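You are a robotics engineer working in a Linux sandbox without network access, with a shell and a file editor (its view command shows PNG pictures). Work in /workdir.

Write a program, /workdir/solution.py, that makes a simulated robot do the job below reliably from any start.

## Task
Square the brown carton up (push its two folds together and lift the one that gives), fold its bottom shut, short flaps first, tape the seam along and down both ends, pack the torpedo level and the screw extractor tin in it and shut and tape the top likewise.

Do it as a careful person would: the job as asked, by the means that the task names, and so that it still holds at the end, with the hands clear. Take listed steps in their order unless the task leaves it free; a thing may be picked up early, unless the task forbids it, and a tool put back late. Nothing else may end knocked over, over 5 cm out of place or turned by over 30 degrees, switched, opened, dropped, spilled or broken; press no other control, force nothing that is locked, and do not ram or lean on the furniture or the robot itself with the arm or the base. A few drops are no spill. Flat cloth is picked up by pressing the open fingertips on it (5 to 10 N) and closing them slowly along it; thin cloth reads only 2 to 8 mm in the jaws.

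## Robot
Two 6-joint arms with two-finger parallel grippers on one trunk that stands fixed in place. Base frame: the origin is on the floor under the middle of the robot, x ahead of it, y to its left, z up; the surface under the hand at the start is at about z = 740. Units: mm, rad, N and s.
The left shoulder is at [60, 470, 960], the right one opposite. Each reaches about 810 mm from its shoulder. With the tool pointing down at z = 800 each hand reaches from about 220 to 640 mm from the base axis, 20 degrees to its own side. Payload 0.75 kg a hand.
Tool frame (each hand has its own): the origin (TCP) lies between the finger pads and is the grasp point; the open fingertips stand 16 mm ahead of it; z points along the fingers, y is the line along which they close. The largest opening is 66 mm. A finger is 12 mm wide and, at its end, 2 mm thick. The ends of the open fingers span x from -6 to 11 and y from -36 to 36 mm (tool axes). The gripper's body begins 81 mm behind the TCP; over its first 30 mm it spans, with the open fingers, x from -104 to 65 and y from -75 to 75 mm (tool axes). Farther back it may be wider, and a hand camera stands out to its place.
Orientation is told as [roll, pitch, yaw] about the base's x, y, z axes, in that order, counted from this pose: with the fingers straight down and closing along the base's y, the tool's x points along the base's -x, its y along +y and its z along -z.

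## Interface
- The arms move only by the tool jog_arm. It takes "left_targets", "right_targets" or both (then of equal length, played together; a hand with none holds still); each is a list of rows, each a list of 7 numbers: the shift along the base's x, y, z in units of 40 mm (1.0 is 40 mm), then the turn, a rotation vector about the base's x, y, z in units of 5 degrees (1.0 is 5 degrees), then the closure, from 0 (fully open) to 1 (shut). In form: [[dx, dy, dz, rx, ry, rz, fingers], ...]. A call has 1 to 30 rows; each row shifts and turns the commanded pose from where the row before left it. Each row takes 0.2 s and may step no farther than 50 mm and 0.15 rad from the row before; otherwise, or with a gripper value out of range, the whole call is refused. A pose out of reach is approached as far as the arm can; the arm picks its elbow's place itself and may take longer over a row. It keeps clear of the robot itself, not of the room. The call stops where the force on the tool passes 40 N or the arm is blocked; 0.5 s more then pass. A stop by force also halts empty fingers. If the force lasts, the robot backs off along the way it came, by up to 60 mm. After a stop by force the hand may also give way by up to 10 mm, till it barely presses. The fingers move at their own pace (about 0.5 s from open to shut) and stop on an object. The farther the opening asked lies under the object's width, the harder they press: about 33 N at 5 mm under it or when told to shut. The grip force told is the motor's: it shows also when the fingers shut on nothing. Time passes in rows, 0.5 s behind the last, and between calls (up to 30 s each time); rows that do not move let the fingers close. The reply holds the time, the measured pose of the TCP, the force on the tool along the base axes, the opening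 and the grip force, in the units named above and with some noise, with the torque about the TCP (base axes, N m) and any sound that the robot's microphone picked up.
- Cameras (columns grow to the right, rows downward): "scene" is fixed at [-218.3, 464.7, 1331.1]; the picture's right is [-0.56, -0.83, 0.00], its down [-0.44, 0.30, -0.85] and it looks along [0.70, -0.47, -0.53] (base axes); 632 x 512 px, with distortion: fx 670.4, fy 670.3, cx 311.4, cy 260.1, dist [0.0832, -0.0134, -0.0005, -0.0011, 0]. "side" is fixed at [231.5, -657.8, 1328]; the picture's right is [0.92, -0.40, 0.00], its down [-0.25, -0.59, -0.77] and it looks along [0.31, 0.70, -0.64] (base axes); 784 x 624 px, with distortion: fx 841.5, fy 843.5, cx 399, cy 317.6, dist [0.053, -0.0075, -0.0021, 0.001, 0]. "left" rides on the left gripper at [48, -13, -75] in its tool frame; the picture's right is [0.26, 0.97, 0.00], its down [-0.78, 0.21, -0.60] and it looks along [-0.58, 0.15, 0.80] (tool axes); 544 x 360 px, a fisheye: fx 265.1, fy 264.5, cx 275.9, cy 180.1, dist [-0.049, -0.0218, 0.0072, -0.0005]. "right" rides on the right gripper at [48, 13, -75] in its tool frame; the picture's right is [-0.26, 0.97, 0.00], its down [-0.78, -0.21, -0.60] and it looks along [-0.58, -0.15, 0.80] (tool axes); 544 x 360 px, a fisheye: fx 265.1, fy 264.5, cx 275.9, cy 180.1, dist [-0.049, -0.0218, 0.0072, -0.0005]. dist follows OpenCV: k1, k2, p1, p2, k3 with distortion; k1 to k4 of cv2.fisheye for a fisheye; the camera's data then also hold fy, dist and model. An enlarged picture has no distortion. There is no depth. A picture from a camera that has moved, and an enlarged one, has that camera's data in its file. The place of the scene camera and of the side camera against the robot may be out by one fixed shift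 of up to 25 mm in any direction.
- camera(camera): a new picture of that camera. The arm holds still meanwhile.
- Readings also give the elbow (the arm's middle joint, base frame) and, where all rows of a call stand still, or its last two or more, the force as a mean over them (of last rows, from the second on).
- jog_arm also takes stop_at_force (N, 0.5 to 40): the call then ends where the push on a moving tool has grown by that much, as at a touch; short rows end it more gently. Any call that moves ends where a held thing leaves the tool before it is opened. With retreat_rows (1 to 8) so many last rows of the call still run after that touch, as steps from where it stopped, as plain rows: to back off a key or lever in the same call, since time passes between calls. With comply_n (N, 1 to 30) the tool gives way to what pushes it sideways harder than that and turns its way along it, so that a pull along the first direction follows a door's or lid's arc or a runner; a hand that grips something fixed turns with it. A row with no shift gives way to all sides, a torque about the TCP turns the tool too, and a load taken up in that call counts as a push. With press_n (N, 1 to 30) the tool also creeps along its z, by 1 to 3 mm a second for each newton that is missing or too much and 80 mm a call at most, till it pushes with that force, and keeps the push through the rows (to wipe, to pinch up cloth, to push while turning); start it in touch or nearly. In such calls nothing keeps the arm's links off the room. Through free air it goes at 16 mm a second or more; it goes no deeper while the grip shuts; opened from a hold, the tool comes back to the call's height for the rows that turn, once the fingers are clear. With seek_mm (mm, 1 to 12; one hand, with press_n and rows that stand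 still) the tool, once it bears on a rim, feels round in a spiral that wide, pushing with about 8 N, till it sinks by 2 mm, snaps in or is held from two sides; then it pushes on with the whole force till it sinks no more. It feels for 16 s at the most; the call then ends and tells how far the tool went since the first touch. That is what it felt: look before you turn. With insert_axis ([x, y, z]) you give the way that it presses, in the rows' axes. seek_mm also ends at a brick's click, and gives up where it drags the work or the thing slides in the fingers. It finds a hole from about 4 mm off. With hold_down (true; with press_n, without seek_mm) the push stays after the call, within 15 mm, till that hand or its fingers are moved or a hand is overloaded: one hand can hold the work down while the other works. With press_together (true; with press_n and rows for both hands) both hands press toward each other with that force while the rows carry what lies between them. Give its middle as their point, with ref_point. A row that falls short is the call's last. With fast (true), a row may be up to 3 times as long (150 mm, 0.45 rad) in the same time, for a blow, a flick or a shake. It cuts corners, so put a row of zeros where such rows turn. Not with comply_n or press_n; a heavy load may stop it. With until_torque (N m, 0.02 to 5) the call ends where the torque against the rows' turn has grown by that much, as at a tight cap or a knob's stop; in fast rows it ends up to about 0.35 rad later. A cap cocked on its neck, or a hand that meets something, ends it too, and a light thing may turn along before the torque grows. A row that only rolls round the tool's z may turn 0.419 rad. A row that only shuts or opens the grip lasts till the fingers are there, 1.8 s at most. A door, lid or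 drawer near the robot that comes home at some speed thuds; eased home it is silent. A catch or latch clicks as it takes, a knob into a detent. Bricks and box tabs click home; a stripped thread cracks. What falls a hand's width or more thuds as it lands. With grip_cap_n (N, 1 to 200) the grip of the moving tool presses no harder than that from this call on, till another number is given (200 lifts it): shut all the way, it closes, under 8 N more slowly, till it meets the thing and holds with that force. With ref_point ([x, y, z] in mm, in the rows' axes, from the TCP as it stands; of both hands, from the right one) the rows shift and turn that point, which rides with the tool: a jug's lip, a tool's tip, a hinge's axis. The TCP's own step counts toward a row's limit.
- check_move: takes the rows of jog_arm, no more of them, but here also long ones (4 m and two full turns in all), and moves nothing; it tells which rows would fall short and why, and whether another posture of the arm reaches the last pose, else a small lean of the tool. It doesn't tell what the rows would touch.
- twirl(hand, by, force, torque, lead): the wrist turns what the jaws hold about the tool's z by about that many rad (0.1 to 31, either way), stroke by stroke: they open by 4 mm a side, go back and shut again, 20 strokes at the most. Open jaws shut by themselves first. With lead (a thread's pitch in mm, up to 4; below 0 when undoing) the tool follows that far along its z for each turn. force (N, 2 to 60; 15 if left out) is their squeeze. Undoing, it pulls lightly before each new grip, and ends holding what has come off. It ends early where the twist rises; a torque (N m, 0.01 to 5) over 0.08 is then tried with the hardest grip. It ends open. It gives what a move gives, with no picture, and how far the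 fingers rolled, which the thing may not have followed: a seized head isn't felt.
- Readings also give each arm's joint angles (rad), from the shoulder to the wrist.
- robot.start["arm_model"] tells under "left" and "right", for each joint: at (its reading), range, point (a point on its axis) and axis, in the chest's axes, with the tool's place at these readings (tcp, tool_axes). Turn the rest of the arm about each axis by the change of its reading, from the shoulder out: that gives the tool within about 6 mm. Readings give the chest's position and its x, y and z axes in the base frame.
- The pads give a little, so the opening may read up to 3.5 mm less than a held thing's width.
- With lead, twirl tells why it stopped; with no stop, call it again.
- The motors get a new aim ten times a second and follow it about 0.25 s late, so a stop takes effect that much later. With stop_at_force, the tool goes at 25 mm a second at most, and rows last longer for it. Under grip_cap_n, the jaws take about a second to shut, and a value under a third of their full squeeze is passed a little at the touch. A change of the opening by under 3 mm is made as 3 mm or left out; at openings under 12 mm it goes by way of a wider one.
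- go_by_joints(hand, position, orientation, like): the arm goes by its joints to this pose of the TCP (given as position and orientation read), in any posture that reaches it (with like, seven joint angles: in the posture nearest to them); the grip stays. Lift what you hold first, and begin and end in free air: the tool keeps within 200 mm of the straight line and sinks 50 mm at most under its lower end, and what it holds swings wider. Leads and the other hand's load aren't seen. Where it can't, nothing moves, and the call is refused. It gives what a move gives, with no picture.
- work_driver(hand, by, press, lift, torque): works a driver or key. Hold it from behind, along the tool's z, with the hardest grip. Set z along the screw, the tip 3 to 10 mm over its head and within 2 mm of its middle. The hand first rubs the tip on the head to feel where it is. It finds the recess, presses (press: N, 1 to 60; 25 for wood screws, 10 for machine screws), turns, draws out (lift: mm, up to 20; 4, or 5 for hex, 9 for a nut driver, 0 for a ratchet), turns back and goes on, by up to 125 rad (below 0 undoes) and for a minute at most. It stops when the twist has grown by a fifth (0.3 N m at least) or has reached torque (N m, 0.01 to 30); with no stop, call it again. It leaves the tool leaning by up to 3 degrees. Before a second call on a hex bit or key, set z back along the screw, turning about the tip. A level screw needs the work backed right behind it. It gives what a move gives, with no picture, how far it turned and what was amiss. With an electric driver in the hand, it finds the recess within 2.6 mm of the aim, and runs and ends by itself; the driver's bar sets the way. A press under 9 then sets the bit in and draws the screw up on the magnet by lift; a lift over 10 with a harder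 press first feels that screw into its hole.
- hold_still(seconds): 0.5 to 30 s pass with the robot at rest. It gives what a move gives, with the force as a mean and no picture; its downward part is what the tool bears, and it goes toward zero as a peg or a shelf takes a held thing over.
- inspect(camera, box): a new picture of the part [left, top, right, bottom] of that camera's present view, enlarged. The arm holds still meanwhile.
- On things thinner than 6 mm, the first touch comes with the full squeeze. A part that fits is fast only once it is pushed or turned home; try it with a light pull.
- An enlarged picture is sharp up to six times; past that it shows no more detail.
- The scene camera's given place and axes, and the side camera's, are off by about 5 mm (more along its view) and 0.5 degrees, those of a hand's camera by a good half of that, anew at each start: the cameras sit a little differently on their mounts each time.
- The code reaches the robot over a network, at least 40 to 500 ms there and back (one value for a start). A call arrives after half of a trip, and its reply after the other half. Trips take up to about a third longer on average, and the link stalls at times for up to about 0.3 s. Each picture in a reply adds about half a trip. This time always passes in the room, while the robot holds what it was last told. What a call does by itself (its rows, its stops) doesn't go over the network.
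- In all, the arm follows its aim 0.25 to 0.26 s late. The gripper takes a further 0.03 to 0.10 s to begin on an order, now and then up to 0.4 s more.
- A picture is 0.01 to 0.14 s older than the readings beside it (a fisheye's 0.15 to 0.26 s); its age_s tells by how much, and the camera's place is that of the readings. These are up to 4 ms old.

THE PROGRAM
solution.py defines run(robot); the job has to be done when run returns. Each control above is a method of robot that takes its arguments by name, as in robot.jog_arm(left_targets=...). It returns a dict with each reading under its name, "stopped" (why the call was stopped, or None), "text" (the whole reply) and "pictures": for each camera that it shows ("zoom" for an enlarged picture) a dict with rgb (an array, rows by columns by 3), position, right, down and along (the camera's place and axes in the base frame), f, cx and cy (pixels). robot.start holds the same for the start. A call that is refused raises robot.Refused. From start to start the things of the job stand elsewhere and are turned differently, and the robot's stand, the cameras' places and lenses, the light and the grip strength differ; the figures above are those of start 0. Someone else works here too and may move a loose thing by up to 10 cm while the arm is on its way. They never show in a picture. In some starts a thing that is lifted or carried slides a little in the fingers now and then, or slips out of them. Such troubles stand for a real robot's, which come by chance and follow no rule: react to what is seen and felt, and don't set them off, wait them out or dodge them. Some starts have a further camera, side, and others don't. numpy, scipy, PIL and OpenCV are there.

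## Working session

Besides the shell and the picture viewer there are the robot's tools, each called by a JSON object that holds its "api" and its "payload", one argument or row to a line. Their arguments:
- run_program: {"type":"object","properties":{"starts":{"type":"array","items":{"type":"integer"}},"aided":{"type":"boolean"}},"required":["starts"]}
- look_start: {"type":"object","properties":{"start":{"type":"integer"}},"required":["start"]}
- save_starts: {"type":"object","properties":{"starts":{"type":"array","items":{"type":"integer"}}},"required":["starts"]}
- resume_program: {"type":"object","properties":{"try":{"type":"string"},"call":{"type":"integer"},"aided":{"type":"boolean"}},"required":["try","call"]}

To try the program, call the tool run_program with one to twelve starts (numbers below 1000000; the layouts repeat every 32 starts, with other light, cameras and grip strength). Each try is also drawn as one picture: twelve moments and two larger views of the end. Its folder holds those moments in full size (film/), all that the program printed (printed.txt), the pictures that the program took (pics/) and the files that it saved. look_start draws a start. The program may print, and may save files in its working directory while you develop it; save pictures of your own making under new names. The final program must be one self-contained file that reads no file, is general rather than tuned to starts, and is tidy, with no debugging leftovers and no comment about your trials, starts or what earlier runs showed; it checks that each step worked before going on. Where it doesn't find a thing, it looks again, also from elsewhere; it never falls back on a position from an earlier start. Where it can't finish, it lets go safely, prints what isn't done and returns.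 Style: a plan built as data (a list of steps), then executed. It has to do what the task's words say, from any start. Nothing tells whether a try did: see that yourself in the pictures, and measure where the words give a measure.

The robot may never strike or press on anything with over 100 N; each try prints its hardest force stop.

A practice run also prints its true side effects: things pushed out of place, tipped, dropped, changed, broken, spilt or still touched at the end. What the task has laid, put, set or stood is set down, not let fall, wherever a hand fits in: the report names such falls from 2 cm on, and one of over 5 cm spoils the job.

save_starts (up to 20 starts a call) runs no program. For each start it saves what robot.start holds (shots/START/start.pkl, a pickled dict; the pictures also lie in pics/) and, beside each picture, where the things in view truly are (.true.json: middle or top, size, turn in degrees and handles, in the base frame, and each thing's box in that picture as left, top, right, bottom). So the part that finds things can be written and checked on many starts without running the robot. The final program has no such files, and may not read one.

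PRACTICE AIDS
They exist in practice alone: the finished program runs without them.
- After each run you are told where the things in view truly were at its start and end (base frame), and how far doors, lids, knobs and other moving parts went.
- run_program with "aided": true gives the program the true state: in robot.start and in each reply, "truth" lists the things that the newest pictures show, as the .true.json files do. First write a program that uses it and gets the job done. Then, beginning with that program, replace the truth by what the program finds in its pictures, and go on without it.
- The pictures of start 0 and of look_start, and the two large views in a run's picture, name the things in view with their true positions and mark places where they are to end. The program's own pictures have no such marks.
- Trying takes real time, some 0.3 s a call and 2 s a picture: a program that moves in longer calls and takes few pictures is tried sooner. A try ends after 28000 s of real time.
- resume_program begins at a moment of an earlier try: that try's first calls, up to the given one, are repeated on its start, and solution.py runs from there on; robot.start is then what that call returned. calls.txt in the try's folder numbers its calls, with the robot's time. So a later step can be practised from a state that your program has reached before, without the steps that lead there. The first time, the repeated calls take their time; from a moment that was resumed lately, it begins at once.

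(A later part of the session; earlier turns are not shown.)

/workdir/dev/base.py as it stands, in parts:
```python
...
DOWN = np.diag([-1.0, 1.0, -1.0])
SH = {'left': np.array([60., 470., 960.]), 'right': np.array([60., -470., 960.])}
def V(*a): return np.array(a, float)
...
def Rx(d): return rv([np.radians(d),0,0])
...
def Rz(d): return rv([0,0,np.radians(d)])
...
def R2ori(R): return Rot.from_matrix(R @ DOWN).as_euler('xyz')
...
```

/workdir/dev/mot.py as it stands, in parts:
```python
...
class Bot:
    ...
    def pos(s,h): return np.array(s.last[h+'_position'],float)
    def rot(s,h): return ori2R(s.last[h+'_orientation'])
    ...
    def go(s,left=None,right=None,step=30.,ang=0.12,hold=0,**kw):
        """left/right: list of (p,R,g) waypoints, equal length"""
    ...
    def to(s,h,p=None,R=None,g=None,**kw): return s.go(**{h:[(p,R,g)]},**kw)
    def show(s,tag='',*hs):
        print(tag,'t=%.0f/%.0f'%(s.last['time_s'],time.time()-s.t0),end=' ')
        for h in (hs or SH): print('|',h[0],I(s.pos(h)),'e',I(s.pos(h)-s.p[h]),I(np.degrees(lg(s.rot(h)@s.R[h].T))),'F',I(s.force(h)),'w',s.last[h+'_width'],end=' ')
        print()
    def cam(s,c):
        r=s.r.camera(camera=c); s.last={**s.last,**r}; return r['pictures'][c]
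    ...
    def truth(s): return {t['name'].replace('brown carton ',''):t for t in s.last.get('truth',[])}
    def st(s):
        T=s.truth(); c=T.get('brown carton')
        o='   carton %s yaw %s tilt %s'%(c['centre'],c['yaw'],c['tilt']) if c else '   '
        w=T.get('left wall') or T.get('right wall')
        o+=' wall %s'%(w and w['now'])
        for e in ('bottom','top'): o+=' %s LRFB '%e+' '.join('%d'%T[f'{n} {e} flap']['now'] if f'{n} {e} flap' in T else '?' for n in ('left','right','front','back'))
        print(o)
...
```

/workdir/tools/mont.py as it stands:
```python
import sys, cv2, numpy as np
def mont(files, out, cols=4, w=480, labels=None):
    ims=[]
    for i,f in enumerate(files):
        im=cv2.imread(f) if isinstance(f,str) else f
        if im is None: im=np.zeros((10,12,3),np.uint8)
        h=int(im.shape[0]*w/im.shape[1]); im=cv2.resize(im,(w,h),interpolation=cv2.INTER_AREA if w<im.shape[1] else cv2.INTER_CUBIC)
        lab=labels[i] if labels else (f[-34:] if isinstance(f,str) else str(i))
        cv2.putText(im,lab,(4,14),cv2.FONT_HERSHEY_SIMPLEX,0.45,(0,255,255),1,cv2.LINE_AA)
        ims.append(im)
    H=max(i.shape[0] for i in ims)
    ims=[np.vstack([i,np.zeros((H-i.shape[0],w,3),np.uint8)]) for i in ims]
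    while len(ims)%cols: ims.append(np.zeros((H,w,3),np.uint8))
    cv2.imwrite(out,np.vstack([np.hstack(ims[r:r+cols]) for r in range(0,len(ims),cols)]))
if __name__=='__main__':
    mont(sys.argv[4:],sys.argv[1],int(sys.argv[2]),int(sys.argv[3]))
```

View /workdir/view/a.png

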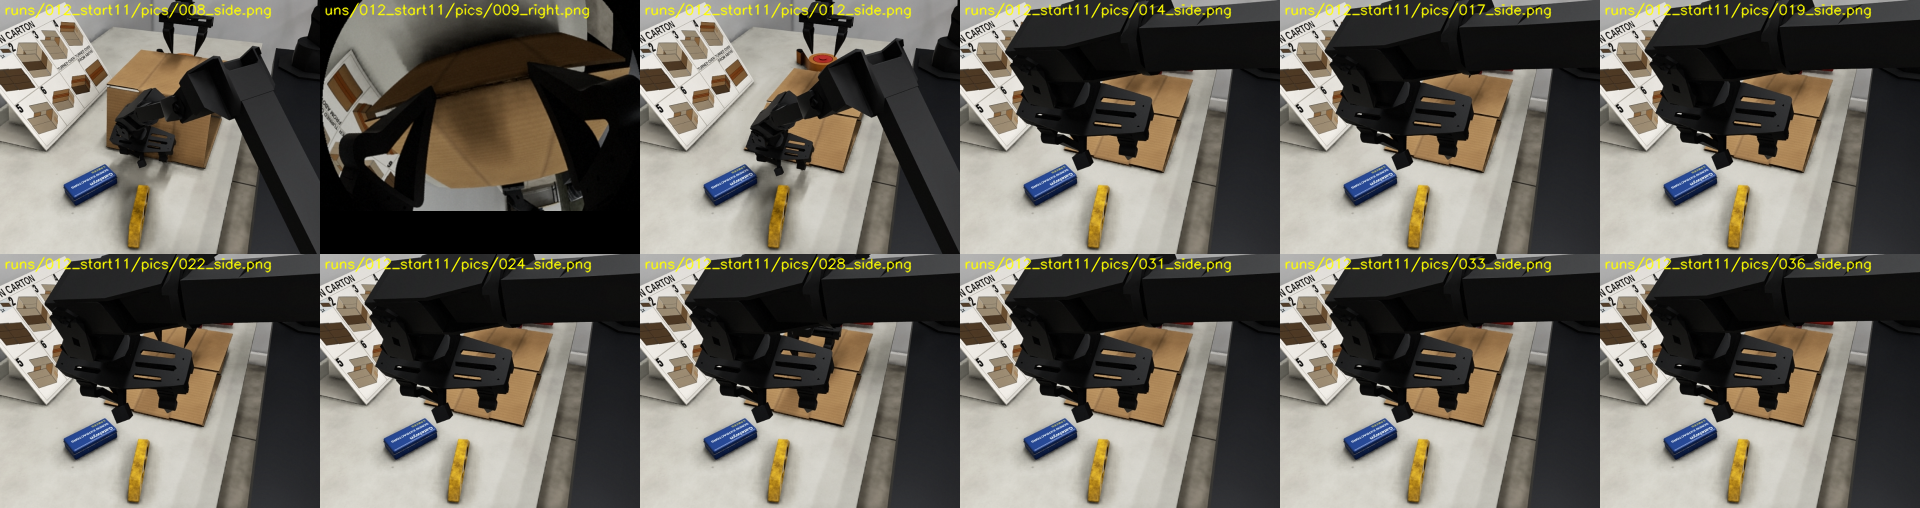

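```bash
cd /workdir; ls; cat dev/base.py; cat dev/mot.py; cat mk.sh last.sh
```

```text
__pycache__
dev
last.sh
mk.sh
pics
runs
shots
solution.py
start0
tools
view
import numpy as np, cv2, json, time, pickle
from scipy.spatial.transform import Rotation as Rot
np.set_printoptions(precision=2, suppress=True, linewidth=200)
DOWN = np.diag([-1.0, 1.0, -1.0])
SH = {'left': np.array([60., 470., 960.]), 'right': np.array([60., -470., 960.])}
def V(*a): return np.array(a, float)
def unit(v): v=np.asarray(v,float); return v/np.linalg.norm(v)
def rv(v): return Rot.from_rotvec(v).as_matrix()
def lg(R): return Rot.from_matrix(R).as_rotvec()
def Rx(d): return rv([np.radians(d),0,0])
def Ry(d): return rv([0,np.radians(d),0])
def Rz(d): return rv([0,0,np.radians(d)])
def ori2R(o): return Rot.from_euler('xyz', o).as_matrix() @ DOWN
def R2ori(R): return Rot.from_matrix(R @ DOWN).as_euler('xyz')
def frame(z, y=None, x=None):
    z=unit(z)
    if y is not None:
        y=np.asarray(y,float); y=unit(y-z*(y@z)); x=np.cross(y,z)
    else:
        x=np.asarray(x,float); x=unit(x-z*(x@z)); y=np.cross(z,x)
    return np.column_stack([x,y,z])
L1=np.hypot(300,60); OFF=np.arctan2(60,300); L2=300.; L3=199.7
TOOL0=np.array([[0,0,1.],[0,1,0],[-1,0,0]])   # tool axes with the arm stretched ahead
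LIM=np.array([[-3.054,3.054],[-1.815,1.2217],[0.035,3.106],[-3.054,3.054],[-1.8326,2.199],[-3.054,3.054]])
def ik(hand,p,R,flip=False):
    w=p-R[:,2]*L3-SH[hand]
    a=np.arctan2(w[1],w[0]); r=np.hypot(w[0],w[1]); d=np.hypot(r,w[2])
    if d>=L1+L2: return None
    s=np.pi/2-np.arctan2(w[2],r)-np.arccos((L1*L1+d*d-L2*L2)/(2*L1*d))
    e=np.pi-np.arccos((L1*L1+L2*L2-d*d)/(2*L1*L2))
    pitch=s+e-np.pi/2
    F=rv([0,0,a])@rv([0,pitch,0])
    M=F.T@R@TOOL0.T
    q=Rot.from_matrix(M).as_euler('XYX')
    if flip: q=np.array([(q[0]+2*np.pi)%(2*np.pi)-np.pi,-q[1],(q[2]+2*np.pi)%(2*np.pi)-np.pi])
    sg=1 if hand=='right' else -1
    return np.array([a*sg,s-OFF,e+OFF,q[0]*sg,q[1],q[2]*sg])
def fk(hand,q):
    sg=1 if hand=='right' else -1
    A=rv([0,0,q[0]*sg]); el=SH[hand]+A@rv([0,q[1]+OFF,0])@V(0,0,L1)
    F=A@rv([0,q[1]+q[2]-np.pi/2,0]); w=el+F@V(L2,0,0)
    R=F@rv([q[3]*sg,0,0])@rv([0,q[4],0])@rv([q[5]*sg,0,0])@TOOL0
    return w+R[:,2]*L3,R,el,w
def project(pic,P):
    P=np.atleast_2d(P)-pic['position']
    X=P@pic['right'];Y=P@pic['down'];Z=P@pic['along']
    d=pic.get('dist'); fy=pic.get('fy',pic['f'])
    if pic.get('model')=='fisheye':
        r=np.hypot(X,Y)+1e-9; t=np.arctan2(r,Z); t2=t*t
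        td=t*(1+t2*(d[0]+t2*(d[1]+t2*(d[2]+t2*d[3])))); x=X/r*td; y=Y/r*td
    else:
        x=X/Z;y=Y/Z
        if d is not None:
            r2=x*x+y*y;k=1+r2*(d[0]+r2*(d[1]+r2*d[4]))
            x,y=x*k+2*d[2]*x*y+d[3]*(r2+2*x*x),y*k+d[2]*(r2+2*y*y)+2*d[3]*x*y
    return np.column_stack([pic['f']*x+pic['cx'],fy*y+pic['cy']])
def rays(pic,uv):
    uv=np.atleast_2d(np.asarray(uv,float)); fy=pic.get('fy',pic['f']); d=pic.get('dist')
    x=(uv[:,0]-pic['cx'])/pic['f'];y=(uv[:,1]-pic['cy'])/fy
    if pic.get('model')=='fisheye':
        td=np.hypot(x,y)+1e-9;t=td.copy()
        for _ in range(12):
            t2=t*t;t=td/(1+t2*(d[0]+t2*(d[1]+t2*(d[2]+t2*d[3]))))
        v=np.column_stack([x/td*np.sin(t),y/td*np.sin(t),np.cos(t)])
    else:
        if d is not None:
            x0,y0=x.copy(),y.copy()
            for _ in range(12):
                r2=x*x+y*y;k=1+r2*(d[0]+r2*(d[1]+r2*d[4]))
                x,y=(x0-2*d[2]*x*y-d[3]*(r2+2*x*x))/k,(y0-d[2]*(r2+2*y*y)-2*d[3]*x*y)/k
        v=np.column_stack([x,y,np.ones_like(x)]);v/=np.linalg.norm(v,axis=1)[:,None]
    return v@np.array([pic['right'],pic['down'],pic['along']])
def onplane(pic,uv,z):
    v=rays(pic,uv);return pic['position']+v*((z-pic['position'][2])/v[:,2])[:,None]
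import builtins
def print(*a,**k):
    with open('log.txt','a') as f: builtins.print(*a,**k,file=f)
class Bot:
    def __init__(s,robot):
        s.r=robot; s.last=robot.start
        s.p={h:s.pos(h) for h in SH}; s.R={h:s.rot(h) for h in SH}
        s.g={h:0.0 if s.last[h+'_width']>60 else 1.0 for h in SH}
        s.t0=time.time()
    def pos(s,h): return np.array(s.last[h+'_position'],float)
    def rot(s,h): return ori2R(s.last[h+'_orientation'])
    def force(s,h): return np.array(s.last[h+'_force'],float)
    def q(s,h): return np.array(s.last[h+'_joint angles'])[[0,1,3,4,5,6]]
    def go(s,left=None,right=None,step=30.,ang=0.12,hold=0,**kw):
        """left/right: list of (p,R,g) waypoints, equal length"""
        W={h:w for h,w in (('left',left),('right',right)) if w is not None}
        n=len(next(iter(W.values()))); rows={h:[] for h in W}
        for i in range(n):
            m=1; seg={}
            for h,w in W.items():
                p,R,g=w[i]
                p=s.p[h] if p is None else np.asarray(p,float); R=s.R[h] if R is None else R; g=s.g[h] if g is None else g
                dp=p-s.p[h]; dr=lg(R@s.R[h].T)
                m=max(m,int(np.ceil(np.linalg.norm(dp)/step-1e-6)),int(np.ceil(np.linalg.norm(dr)/ang-1e-6)))
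                seg[h]=(dp,dr,g); s.p[h]=p; s.R[h]=R; s.g[h]=g
            for h,(dp,dr,g) in seg.items():
                rows[h]+=[[*map(float,dp/m/40),*map(float,np.degrees(dr)/m/5),float(g)]]*m
        for h in W: rows[h]+=[[0,0,0,0,0,0,float(s.g[h])]]*hold
        N=len(next(iter(rows.values())))
        for a in range(0,N,30):
            s.last=s.r.jog_arm(**{h+'_targets':r[a:a+30] for h,r in rows.items()},**kw)
            ex=[l for l in s.last['text'].split('\n') if not l.startswith(('time_s','left_','right_','chest','left joints','right joints','stops so far'))]
            if ex: print('   TEXT',ex)
            if s.last['stopped']:
                print('STOPPED',s.last['stopped'])
                for h in W: s.p[h]=s.pos(h); s.R[h]=s.rot(h)
                break
        return s.last
    def to(s,h,p=None,R=None,g=None,**kw): return s.go(**{h:[(p,R,g)]},**kw)
    def show(s,tag='',*hs):
        print(tag,'t=%.0f/%.0f'%(s.last['time_s'],time.time()-s.t0),end=' ')
        for h in (hs or SH): print('|',h[0],I(s.pos(h)),'e',I(s.pos(h)-s.p[h]),I(np.degrees(lg(s.rot(h)@s.R[h].T))),'F',I(s.force(h)),'w',s.last[h+'_width'],end=' ')
        print()
    def cam(s,c):
        r=s.r.camera(camera=c); s.last={**s.last,**r}; return r['pictures'][c]
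    def zoom(s,c,box):
        r=s.r.inspect(camera=c,box=[int(b) for b in box]); s.last={**s.last,**r}; return r['pictures']['zoom']
    def truth(s): return {t['name'].replace('brown carton ',''):t for t in s.last.get('truth',[])}
    def st(s):
        T=s.truth(); c=T.get('brown carton')
        o='   carton %s yaw %s tilt %s'%(c['centre'],c['yaw'],c['tilt']) if c else '   '
        w=T.get('left wall') or T.get('right wall')
        o+=' wall %s'%(w and w['now'])
        for e in ('bottom','top'): o+=' %s LRFB '%e+' '.join('%d'%T[f'{n} {e} flap']['now'] if f'{n} {e} flap' in T else '?' for n in ('left','right','front','back'))
        print(o)
    def jgo(s,h,p,R,n=12,**kw):
        q0=ik(h,s.p[h],s.R[h]); q1=ik(h,p,R)
        return s.go(**{h:[(*fk(h,q0+(q1-q0)*t)[:2],None) for t in np.linspace(0,1,n+1)[1:]]},**kw)
    def gs(s):
        g=s.truth().get('red tape gun'); print('   gun',g and {k:v for k,v in g.items() if k not in('name','size')})
def I(v): return '('+' '.join('%d'%round(x) for x in v)+')'
#!/bin/bash
cd /workdir; cat dev/base.py dev/mot.py $(for f in "$@"; do echo dev/$f.py; done) > solution.py; python3 -m py_compile solution.py; date
#!/bin/bash
# usage: last.sh [cols] [w] [glob]
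cd /workdir; date; R=$(ls -d runs/* | sort -V | tail -1); echo $R; cat $R/printed.txt $(find $R -name log.txt) | cut -c1-230 | tail -${N:-70}
if [ -n "$1" ]; then python3 tools/mont.py view/a.png $1 $2 $(ls $R/pics/*${3}*.png | grep -v /000_); fi
```

```bash
cd /workdir; cat dev/e2.py; echo ------; cat dev/e4.py; echo -----; cat tools/u.py; ls runs; cat shots/25/pics/*scene*.true.json | head -80
```

```text
def run(robot):
    b=Bot(robot)
    x=433; yl=13; yp=yl-240
    RR=Rx(12)@Rz(90)@DOWN
    tr=lambda p:p-16*RR[:,2]
    b.p['right']=tr(V(x,yp-162*np.cos(np.radians(75)),742+162*np.sin(np.radians(75)))); b.R['right']=RR
    b.p['left']+=V(-6,-13,-5)
    def arc(a,r=162): t=np.radians(a); return V(x,yp-r*np.cos(t),742+r*np.sin(t))
    b.go(right=[(tr(arc(a,r)),RR,0) for a,r in ((80,160),(85,156),(88,152))],step=5); b.show(); b.cam('side'); b.st(); b.cam('right')
    b.to('left',b.p['left']+V(0,30,10),step=5); b.cam('side'); b.st()
    b.to('left',b.p['left']+V(-100,250,250)); b.cam('side'); b.st()
    last=90
    for amax in (110,130,150):
        b.go(right=[(tr(arc(a,152)),RR,0) for a in range(last,amax+1,5)],step=10); b.show(amax,'right'); b.cam('side'); b.st()
        b.go(right=[(tr(arc(a,152)),RR,0) for a in range(amax,89,-5)],step=10); b.show(amax,'right'); b.cam('side'); b.st()
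    b.to('right',b.p['right']+V(0,-10,60),step=5);b.cam('side'); b.st()
    robot.hold_still(seconds=20);b.cam('side'); b.st()
------
def run(robot):
    b=Bot(robot); b.g['right']=1
    TG=Ry(-36)@DOWN; GP=V(-187,32,8)
    def gp(p,head,lean):
        Rg=Rz(head)@Rx(-lean)@np.column_stack([[0,0,-1],[0,-1,0],[-1,0,0]])
        return p+Rg@GP,Rg@TG
    Z=[200,200,520,480]
    y=-92
    for lean,x0,x1,z in ((20,430,340,748),(20,510,430,748)):
        b.to('right',*gp(V(x0,y,800),90,lean),step=20)
        b.to('right',*gp(V(x0,y,z),90,lean),step=10,hold=4); b.show(lean,'right');b.zoom('side',Z); b.gs();b.st()
        b.to('right',*gp(V((x0+x1)/2,y,z),90,lean),step=5); b.show(lean,'right'); b.zoom('side',Z);b.st()
        b.to('right',*gp(V(x1,y,z),90,lean),step=5); b.show(lean,'right'); b.zoom('side',Z);b.st()
        b.to('right',*gp(V(x1,y,800),90,lean),step=10);  b.zoom('side',Z);b.st()
    b.to('right',*gp(V(480,-300,830),90,lean),step=20);  b.zoom('side',Z);b.st()
-----
exec(open('/workdir/dev/base.py').read())
import glob,os,sys
sys.path.insert(0,'/workdir/tools')
from mont import mont
def load(f):
    d=json.load(open(f.replace('.png','.json')))
    for k in ('position','right','down','along','dist'):
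        if k in d: d[k]=np.array(d[k],float)
    d['rgb']=cv2.imread(f)[:,:,::-1].copy(); return d
def rectify(pic,O,U,Vv,ur,vr,s=3,grid=10):
    u=np.arange(ur[0],ur[1],1/s); v=np.arange(vr[1],vr[0],-1/s)
    uu,vv=np.meshgrid(u,v); P=O+uu.reshape(-1,1)*U+vv.reshape(-1,1)*Vv
    m=project(pic,P).reshape(*uu.shape,2).astype(np.float32)
    im=cv2.remap(pic['rgb'][:,:,::-1].copy(),m[...,0],m[...,1],cv2.INTER_CUBIC)
    if grid:
        o=im.copy()
        for a in range(int(np.ceil(ur[0]/grid)*grid),int(ur[1]),grid):
            x=int((a-ur[0])*s); cv2.line(o,(x,0),(x,im.shape[0]),(255,255,0) if a%50 else (255,0,0),1)
            if a%50==0: cv2.putText(im,str(a),(x+2,im.shape[0]-4),0,0.45,(0,0,0),1);cv2.putText(o,str(a),(x+2,im.shape[0]-4),0,0.45,(0,0,0),1)
        for a in range(int(np.ceil(vr[0]/grid)*grid),int(vr[1]),grid):
            y=int((vr[1]-a)*s); cv2.line(o,(0,y),(im.shape[1],y),(255,255,0) if a%50 else (255,0,0),1)
            if a%50==0: cv2.putText(im,str(a),(2,y-2),0,0.45,(0,0,0),1);cv2.putText(o,str(a),(2,y-2),0,0.45,(0,0,0),1)
        im=cv2.addWeighted(im,0.75,o,0.25,0)
    return im
def lastrun(): return sorted(glob.glob('/workdir/runs/*'),key=lambda f:int(os.path.basename(f).split('_')[0]))[-1]
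003_start28
004_start1
005_start11
006_start25
007_start25
008_start25
009_start25
010_start11
011_start11
012_start11
{"time_s": 0.0, "things": [{"name": "brown carton", "centre": [433.0, -127.0, 742.0], "size": [240.0, 101.0, 4.0], "yaw": -91.0, "tilt": 0, "foot_top_z": [740.0, 743.0]}, {"name": "torpedo level", "centre": [295.0, 68.0, 759.0], "size": [159.0, 22.0, 37.0], "yaw": 3.0, "tilt": 0, "foot_top_z": [740.0, 777.0]}, {"name": "brown carton inside", "top": [388.0, -127.0, 828.0], "size": [228.0, 158.0], "yaw": -91.0}, {"name": "screw extractor tin", "centre": [549.0, 141.0, 755.0], "size": [110.0, 52.0, 30.0], "yaw": 117.0, "tilt": 0, "foot_top_z": [740.0, 770.0], "box": [341, 142, 396, 188]}, {"name": "brown carton back bottom flap", "centre": [337.0, -296.0, 752.0], "handles": [[302.0, -335.0, 752.0]], "moves": "turns", "axis": [-0.01, -1.0, 0.0], "pivot": [380.0, -297.0, 752.0], "now": 0.0, "shut_open": [90.0, 0.0], "box": [308, 326, 441, 498]}, {"name": "brown carton back wall", "centre": [431.0, -297.0, 752.0], "moves": "turns", "axis": [-1.0, 0.01, 0.0], "pivot": [430.0, -417.0, 750.0], "now": 178.0, "shut_open": [90.0, 0.0], "box": [361, 304, 516, 477]}, {"name": "brown carton front bottom flap", "centre": [339.0, -127.0, 742.0], "handles": [[304.0, -87.0, 742.0]], "moves": "turns", "axis": [0.01, 1.0, 0.0], "pivot": [382.0, -127.0, 742.0], "now": 0.0, "shut_open": [90.0, 0.0], "box": [275, 272, 360, 384]}, {"name": "brown carton left bottom flap", "centre": [343.0, -92.0, 749.0], "handles": [[308.0, -118.0, 750.0]], "moves": "turns", "axis": [-0.01, -1.0, 0.03], "pivot": [386.0, -92.0, 749.0], "now": 0.0, "shut_open": [90.0, 0.0], "box": [277, 248, 363, 339]}, {"name": "brown carton left wall", "centre": [433.0, -92.0, 749.0], "moves": "turns", "axis": [-1.0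, 0.01, 0.0], "pivot": [432.0, -177.0, 750.0], "now": 2.0, "shut_open": [90.0, 0.0], "box": [321, 232, 421, 322]}, {"name": "brown carton right bottom flap", "centre": [341.0, -332.0, 745.0], "handles": [[306.0, -304.0, 744.0]], "moves": "turns", "axis": [0.01, 1.0, -0.03], "pivot": [384.0, -332.0, 745.0], "now": -0.0, "shut_open": [90.0, 0.0], "box": [380, 473, 441, 498]}, {"name": "brown carton right wall", "centre": [431.0, -333.0, 745.0], "moves": "turns", "axis": [-1.0, 0.01, 0.0], "pivot": [432.0, -247.0, 743.0], "now": 2.0, "shut_open": [90.0, 0.0], "box": [444, 449, 511, 477]}, {"name": "brown carton back top flap", "centre": [525.0, -298.0, 752.0], "handles": [[560.0, -299.0, 752.0]], "moves": "turns", "axis": [0.01, 1.0, 0.0], "pivot": [482.0, -298.0, 752.0], "now": 0.0, "shut_open": [90.0, 0.0], "box": [425, 290, 572, 446]}, {"name": "brown carton front top flap", "centre": [527.0, -128.0, 742.0], "handles": [[561.0, -129.0, 742.0]], "moves": "turns", "axis": [-0.01, -1.0, 0.0], "pivot": [483.0, -128.0, 742.0], "now": 0.0, "shut_open": [90.0, 0.0], "box": [421, 222, 471, 306]}, {"name": "brown carton left top flap", "centre": [523.0, -93.0, 749.0], "handles": [[558.0, -94.0, 749.0]], "moves": "turns", "axis": [0.01, 1.0, -0.03], "pivot": [480.0, -93.0, 749.0], "now": 0.0, "shut_open": [90.0, 0.0], "box": [374, 220, 470, 305]}, {"name": "brown carton right top flap", "centre": [521.0, -333.0, 745.0], "handles": [[555.0, -334.0, 745.0]], "moves": "turns", "axis": [-0.01, -1.0, 0.03], "pivot": [477.0, -333.0, 745.0], "now": -0.0, "shut_open": [90.0, 0.0], "box": [514, 425, 568, 447]}, {"name": "leaflet", "centre": [690.0, -160.0, 873.0], "size": [420.0, 193.0, 265.0], "yaw": -93.0, "tilt": 0, "foot_top_z": [740.0, 1005.0], "box": [422, 39, 640, 391]}]}
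```

View /workdir/start0/pics/000_scene.png

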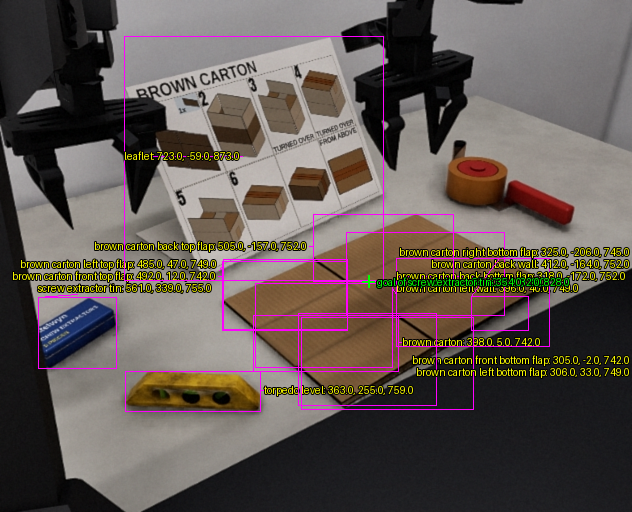

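```bash
cd /workdir; ls runs/010_start11 runs/010_start11/film runs/010_start11/pics; cat runs/010_start11/calls.txt; cat runs/010_start11/log.txt; cat dev/e1.py | head -60; python3 tools/mont.py view/a.png 3 520 shots/11/pics/000_side.png shots/25/pics/000_side.png shots/17/pics/000_side.png shots/5/pics/000_side.png shots/11/pics/000_scene.png shots/25/pics/000_scene.png
```

```text
runs/010_start11:
calls.txt
film
film.png
log.txt
pics
printed.txt
solution.py

runs/010_start11/film:
00_0s.png
01_0s.png
02_6s.png
03_6s.png
04_15s.png
05_15s.png
06_21s.png
07_21s.png
08_26s.png
09_26s.png
10_29s.png
11_29s.png

runs/010_start11/pics:
000_left.json
000_left.png
000_right.json
000_right.png
000_scene.json
000_scene.png
000_side.json
000_side.png
007_side.json
007_side.png
009_side.json
009_side.png
012_side.json
012_side.png
014_side.json
014_side.png
017_side.json
017_side.png
019_side.json
019_side.png
1 3.8 s jog_arm
2 6.3 s jog_arm
3 8.3 s jog_arm
4 15.3 s jog_arm
5 15.6 s camera
6 18.1 s jog_arm
7 18.4 s camera
8 20.9 s jog_arm
9 21.3 s camera
10 23.6 s jog_arm
11 24.0 s camera
12 26.2 s jog_arm
13 26.5 s camera
14 28.7 s jog_arm
15 29.1 s camera
 t=6/5 | l (430 42 764) e (-3 1 6) (0 1 -1) F (3 -2 4) w 66.0 | r (432 -421 765) e (-1 -1 8) (1 1 0) F (2 -1 6) w 66.0 
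 t=8/8 | l (436 26 762) e (3 11 5) (0 1 1) F (-12 17 8) w 66.0 | r (431 -401 764) e (-2 -7 6) (0 1 -1) F (-3 -7 6) w 66.0 
 t=15/17 | l (438 28 762) e (6 13 5) (0 1 0) F (-4 13 8) w 66.0 | r (435 -281 923) e (2 -9 9) (0 1 -1) F (-9 -8 5) w 65.8 
   carton [431.0, -106.0, 742.0] yaw -91.0 tilt 0 lew=73 riw=73 letf=0 lebf=0 baw=107 ritf=0 ribf=0 batf=0 babf=0 frtf=0 frbf=0
   carton [426.0, -87.0, 742.0] yaw -89.0 tilt 0 lew=67 riw=67 letf=0 lebf=0 baw=113 ritf=0 ribf=0 batf=0 babf=0 frtf=0 frbf=0
   carton [426.0, -70.0, 742.0] yaw -90.0 tilt 0 baw=163 riw=16 batf=0 babf=0 ritf=0 ribf=0 lew=16 letf=0 lebf=0 frtf=0 frbf=0
90 t=24/32 | r (430 -234 923) e (-2 -4 3) (0 1 0) F (-12 -6 -2) w 66.0 
   carton [426.0, -70.0, 742.0] yaw -90.0 tilt 0 baw=163 batf=0 riw=16 babf=0 ritf=0 ribf=0 lew=16 frtf=0 frbf=0 letf=0 lebf=0
105 t=26/36 | r (429 -191 916) e (-4 -3 2) (0 2 0) F (-11 -8 -1) w 66.0 
   carton [426.0, -70.0, 742.0] yaw -90.0 tilt 0 baw=163 batf=0 babf=0 riw=16 ritf=0 ribf=0 lew=16 frtf=0 frbf=0 letf=0 lebf=0
120 t=29/40 | r (430 -154 900) e (-2 -4 2) (0 2 0) F (-10 -8 1) w 66.0 
   carton [426.0, -70.0, 742.0] yaw -90.0 tilt 0 baw=163 batf=0 babf=0 riw=16 lew=16 ritf=0 letf=0 frtf=0 ribf=0 lebf=0 frbf=0
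def run(robot):
    b=Bot(robot)
    G=V(414,-563,769)
    b.to('right',V(380,-500,1000),DOWN); b.show(); print(b.last['text'])
    b.to('right',V(400,-563,960),Ry(25)@DOWN); b.show(); b.cam('right')
    b.zoom('right',[136,0,408,180])
    b.to('right',V(500,-563,880),Ry(30)@DOWN); b.show(); b.cam('right'); b.zoom('right',[170,60,380,200])
    b.to('right',V(330,-563,900),Ry(30)@DOWN); b.show(); b.cam('right')
    b.to('right',V(450,-500,900),Rz(-90)@DOWN); b.show(); b.to('right',V(520,-530,820)); b.cam('right');b.zoom('right',[170,60,380,200])
    b.to('right',V(450,-560,920),DOWN);
    b.to('right',V(520,-670,900),Rz(60)@DOWN); b.to('right',V(530,-660,800)); b.show(); b.cam('right');b.zoom('right',[170,60,380,200])
    print(b.last['text']); print(b.q('right'), ik('right',b.pos('right'),b.rot('right')))
    b.to('right',V(520,-670,950)); b.to('right',V(400,-400,1000),Rx(30)@DOWN);print(b.q('right'), ik('right',b.pos('right'),b.rot('right')))
    b.to('left',V(400,200,1000),Rx(30)@DOWN);print(b.q('left'), ik('left',b.pos('left'),b.rot('left')))
    b.show()
    print(b.truth().get('red tape gun'))
```

View /workdir/view/a.png

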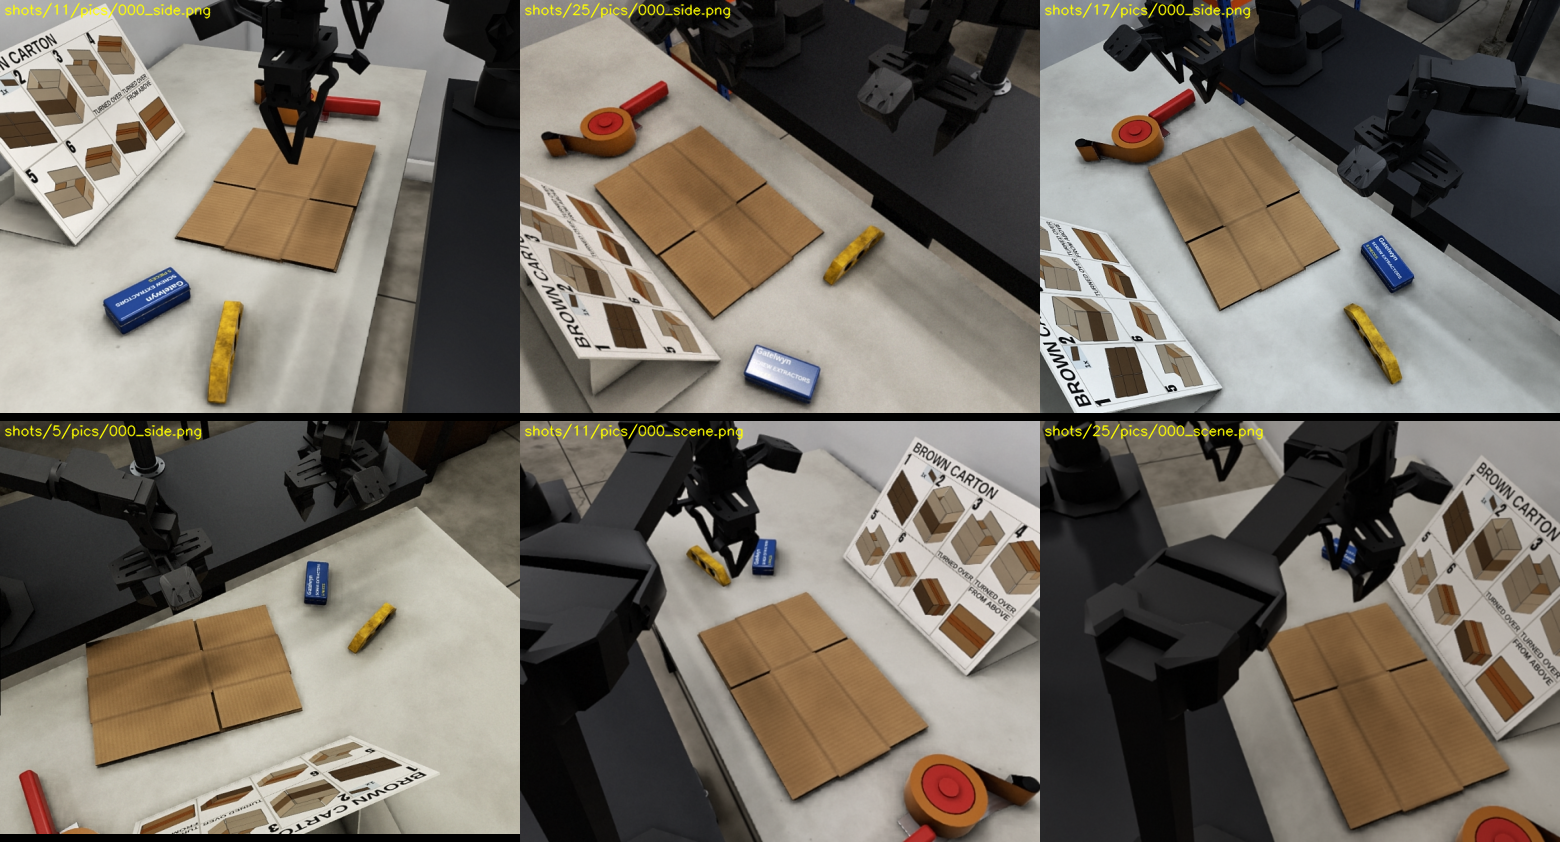

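```bash
cd /workdir; cat >> dev/mot.py <<'E'
def sync(b,*hs):
    for h in (hs or SH):
        p=b.pos(h); R=b.rot(h)
        b.last=b.r.go_by_joints(hand=h,position=[float(x) for x in p],orientation=[float(x) for x in R2ori(R)])
        b.p[h]=p; b.R[h]=R
def cframe(b):
    c=b.truth()['brown carton']; return V(c['centre'][0],c['centre'][1],740),Rz(c['yaw']+90)
E
cat > dev/e5.py <<'E'
def run(robot):
    b=Bot(robot); sync(b); b.cam('side'); b.st()
    O,F=cframe(b)
    W=lambda x,y,z:O+F@V(x,y,z)
    RL=F@Rx(-40)@Rz(-90)@DOWN
    tl=lambda p:p-16*RL[:,2]
    def fork(a): return F@Rx(a)@DOWN
    def low(p,a=45): R=fork(a); return (p-16*R[:,2]+33*R[:,1],R,0)
    def arc(t,r=123): t=np.radians(t); return W(0,-120-r*np.cos(t)-3.5*np.sin(t),3.5+r*np.sin(t)-3.5*np.cos(t))
    def over(t,press):
        R=fork(90-t/2); C=arc(t,174)
        return (C+R[:,2]*(33/np.tan(np.radians(t/2))-16)-V(0,0,press),R,0)
    b.go(left=[(tl(W(0,150,80)),RL,0),(tl(W(0,140,4)),RL,0)],right=[low(W(0,-320,150)),low(W(0,-310,20))]); b.show(); b.cam('side')
    b.go(left=[(tl(W(0,118,2)),RL,0)],right=[low(W(0,-270,20))],step=10); b.show(); b.cam('side'); b.st()
    b.go(right=[low(arc(t,125)) for t in range(20,61,5)],step=10); b.show(60); b.cam('side'); b.st()
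    b.go(right=[low(arc(t,125)) for t in range(65,86,5)],step=10); b.show(85); b.cam('side'); b.st()
    b.go(right=[over(86,12)],step=5); b.show('press'); b.cam('side'); b.st()
    b.to('left',b.p['left']+V(0,40,15),step=8); b.cam('side'); b.st()
    b.to('left',b.p['left']+V(-50,250,250)); b.cam('side'); b.st()
    for amax in (120,):
        b.go(right=[over(t,10) for t in range(90,amax+1,5)],step=10); b.show(amax,'right'); b.cam('side'); b.st()
        b.go(right=[over(t,10) for t in range(amax,89,-5)],step=10); b.show(amax,'right'); b.cam('side'); b.st()
E
./mk.sh e5
```

```text
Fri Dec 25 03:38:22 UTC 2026
```

{"api": "resume_program", "payload": {
  "try": "010_start11",
  "call": 15,
  "aided": true
}}

```text
start 11: the program ran to its end; ended at 65 s after 21 calls; force stops 1, the hardest at 40 N; side effects: none; picture: runs/013_start11/film.png
truly, at the start (base frame, mm): brown carton middle [433.0, -107.0, 742.0], turned -90.0 degrees; torpedo level middle [401.0, 202.0, 759.0], turned -78.0 degrees; brown carton inside top [389.0, -107.0, 828.0], turned -90.0 degrees; screw extractor tin middle [536.0, 162.0, 755.0], turned 58.0 degrees; brown carton front bottom flap middle [339.0, -107.0, 742.0], turned to 0.0 degrees (shut 90.0, open 0.0); brown carton left bottom flap middle [343.0, -72.0, 749.0], turned to 0.0 degrees (shut 90.0, open 0.0); brown carton back bottom flap middle [340.0, -277.0, 752.0], turned to 0.0 degrees (shut 90.0, open 0.0); brown carton left wall middle [433.0, -72.0, 749.0], turned to 2.0 degrees (shut 90.0, open 0.0); brown carton back wall middle [433.0, -277.0, 752.0], turned to 178.0 degrees (shut 90.0, open 0.0); brown carton right bottom flap middle [344.0, -312.0, 745.0], turned to -0.0 degrees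 (shut 90.0, open 0.0); brown carton right wall middle [434.0, -312.0, 745.0], turned to 2.0 degrees (shut 90.0, open 0.0); brown carton left top flap middle [523.0, -72.0, 749.0], turned to 0.0 degrees (shut 90.0, open 0.0); brown carton front top flap middle [527.0, -107.0, 742.0], turned to 0.0 degrees (shut 90.0, open 0.0); brown carton back top flap middle [527.0, -277.0, 752.0], turned to 0.0 degrees (shut 90.0, open 0.0); brown carton right top flap middle [523.0, -312.0, 745.0], turned to -0.0 degrees (shut 90.0, open 0.0)
truly, at the end (base frame, mm): brown carton middle [442.0, 94.0, 742.0], turned -92.0 degrees; torpedo level middle [400.0, 294.0, 759.0], turned -66.0 degrees; brown carton inside top [397.0, 96.0, 828.0], turned -92.0 degrees; screw extractor tin middle [550.0, 269.0, 755.0], turned 49.0 degrees; brown carton right wall middle [434.0, -107.0, 768.0], turned to 17.6 degrees (shut 90.0, open 0.0); brown carton back wall middle [436.0, -67.0, 797.0], turned to 162.5 degrees (shut 90.0, open 0.0); brown carton right bottom flap middle [345.0, -104.0, 767.0], turned to -0.0 degrees (shut 90.0, open 0.0); brown carton back bottom flap middle [342.0, -64.0, 797.0], turned to 0.0 degrees (shut 90.0, open 0.0); brown carton right top flap middle [524.0, -110.0, 767.0], turned to -0.0 degrees (shut 90.0, open 0.0); brown carton back top flap middle [530.0, -71.0, 797.0], turned to 0.0 degrees (shut 90.0, open 0.0); brown carton front bottom flap middle [348.0, 98.0, 742.0], turned to 0.2 degrees (shut 90.0, open 0.0); brown carton front top flap middle [535.0, 91.0, 742.0], turned to 0.1 degrees (shut 90.0, open 0.0); brown carton left wall middle [443.0, 134.0, 771.0], turned to 17.6 degrees (shut 90.0, open 0.0); brown carton left bottom flap middle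 [353.0, 137.0, 771.0], turned to 0.0 degrees (shut 90.0, open 0.0); brown carton left top flap middle [533.0, 131.0, 771.0], turned to 0.7 degrees (shut 90.0, open 0.0); red tape gun middle [464.0, -513.0, 769.0], turned 5.0 degrees
truly, parts that move: brown carton front bottom flap turns from 90 (shut) to 0 (open) degrees: 0 at the start, 0 to 0.2 on the way, 0.2 at the end; brown carton left bottom flap turns from 90 (shut) to 0 (open) degrees: 0 at the start, 0 to 0 on the way, 0 at the end; brown carton back bottom flap turns from 90 (shut) to 0 (open) degrees: 0 at the start, 0 to 0 on the way, 0 at the end; brown carton left wall turns from 90 (shut) to 0 (open) degrees: 2 at the start, 2 to 73 on the way, 17.6 at the end; brown carton back wall turns from 90 (shut) to 0 (open) degrees: 178 at the start, 107 to 178 on the way, 162.5 at the end; brown carton right bottom flap turns from 90 (shut) to 0 (open) degrees: -0 at the start, -0 to -0 on the way, -0 at the end; brown carton right wall turns from 90 (shut) to 0 (open) degrees: 2 at the start, 2 to 73 on the way, 17.6 at the end; brown carton left top flap turns from 90 (shut) to 0 (open) degrees: 0 at the start, 0 to 0.7 on the way, 0.7 at the end
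```

```bash
cd /workdir; ./last.sh 4 400
```

```text
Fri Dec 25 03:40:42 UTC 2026
runs/013_start11
   carton [426.0, -70.0, 742.0] yaw -90.0 tilt 0 wall 16.9 bottom LRFB 0 0 0 0 top LRFB 0 0 0 0
 t=37/8 | l (425 85 760) e (-1 5 4) (0 0 0) F (-15 18 21) w 64.6 | r (425 -367 794) e (-1 1 -1) (0 0 0) F (0 0 5) w 66.0 
   TEXT ['stopped in row 4 (left hand): the force on the tool passed its limit at 40 N (the readings are from after the stop); the commanded pose is now the measured one']
STOPPED stopped in row 4 (left hand): the force on the tool passed its limit at 40 N (the readings are from after the stop); the commanded pose is now the measured one
 t=39/12 | l (435 75 761) e (0 0 0) (0 0 0) F (4 -4 -1) w 66.0 | r (426 -341 791) e (0 0 0) (0 0 0) F (1 1 -1) w 66.0 
   carton [426.0, -70.0, 742.0] yaw -90.0 tilt 0 wall 16.9 bottom LRFB 0 0 0 0 top LRFB 0 0 0 0
60 t=45/21 | l (435 75 760) e (0 1 0) (0 0 0) F (3 -3 0) w 66.0 | r (424 -250 871) e (-2 -6 -13) (-1 2 0) F (1 -2 -8) w 66.0 
    wall 47.2 bottom LRFB 0 0 0 0 top LRFB 0 0 0 0
85 t=48/28 | l (446 88 760) e (11 14 0) (0 0 2) F (5 12 6) w 65.6 | r (438 -223 893) e (12 -31 -10) (-2 0 -1) F (-5 -31 4) w 66.3 
    wall 50.9 bottom LRFB 0 0 0 0 top LRFB 0 0 0 0
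press t=50/33 | l (448 90 760) e (13 16 0) (0 0 2) F (4 13 6) w 65.6 | r (441 -218 896) e (15 -27 5) (-2 -1 -2) F (-2 -27 16) w 66.3 
    wall 54.0 bottom LRFB 0 0 0 0 top LRFB 0 0 0 0
    wall 51.6 bottom LRFB 0 0 0 0 top LRFB 0 0 0 0
   carton [428.0, -9.0, 754.0] yaw -89.0 tilt 6 wall 44.3 bottom LRFB 0 0 0 0 top LRFB 0 0 0 0
120 t=61/54 | r (428 -108 886) e (2 -4 3) (0 0 -1) F (-11 -10 2) w 66.0 
   carton [442.0, 97.0, 768.0] yaw -92.0 tilt 13 wall 23.7 bottom LRFB 0 0 0 0 top LRFB 0 0 0 0
120 t=65/60 | r (427 -182 883) e (1 -1 -12) (-1 1 0) F (11 6 -6) w 66.0 
   carton [442.0, 94.0, 742.0] yaw -92.0 tilt 0 wall 17.6 bottom LRFB 0 0 0 0 top LRFB 0 0 0 0
```

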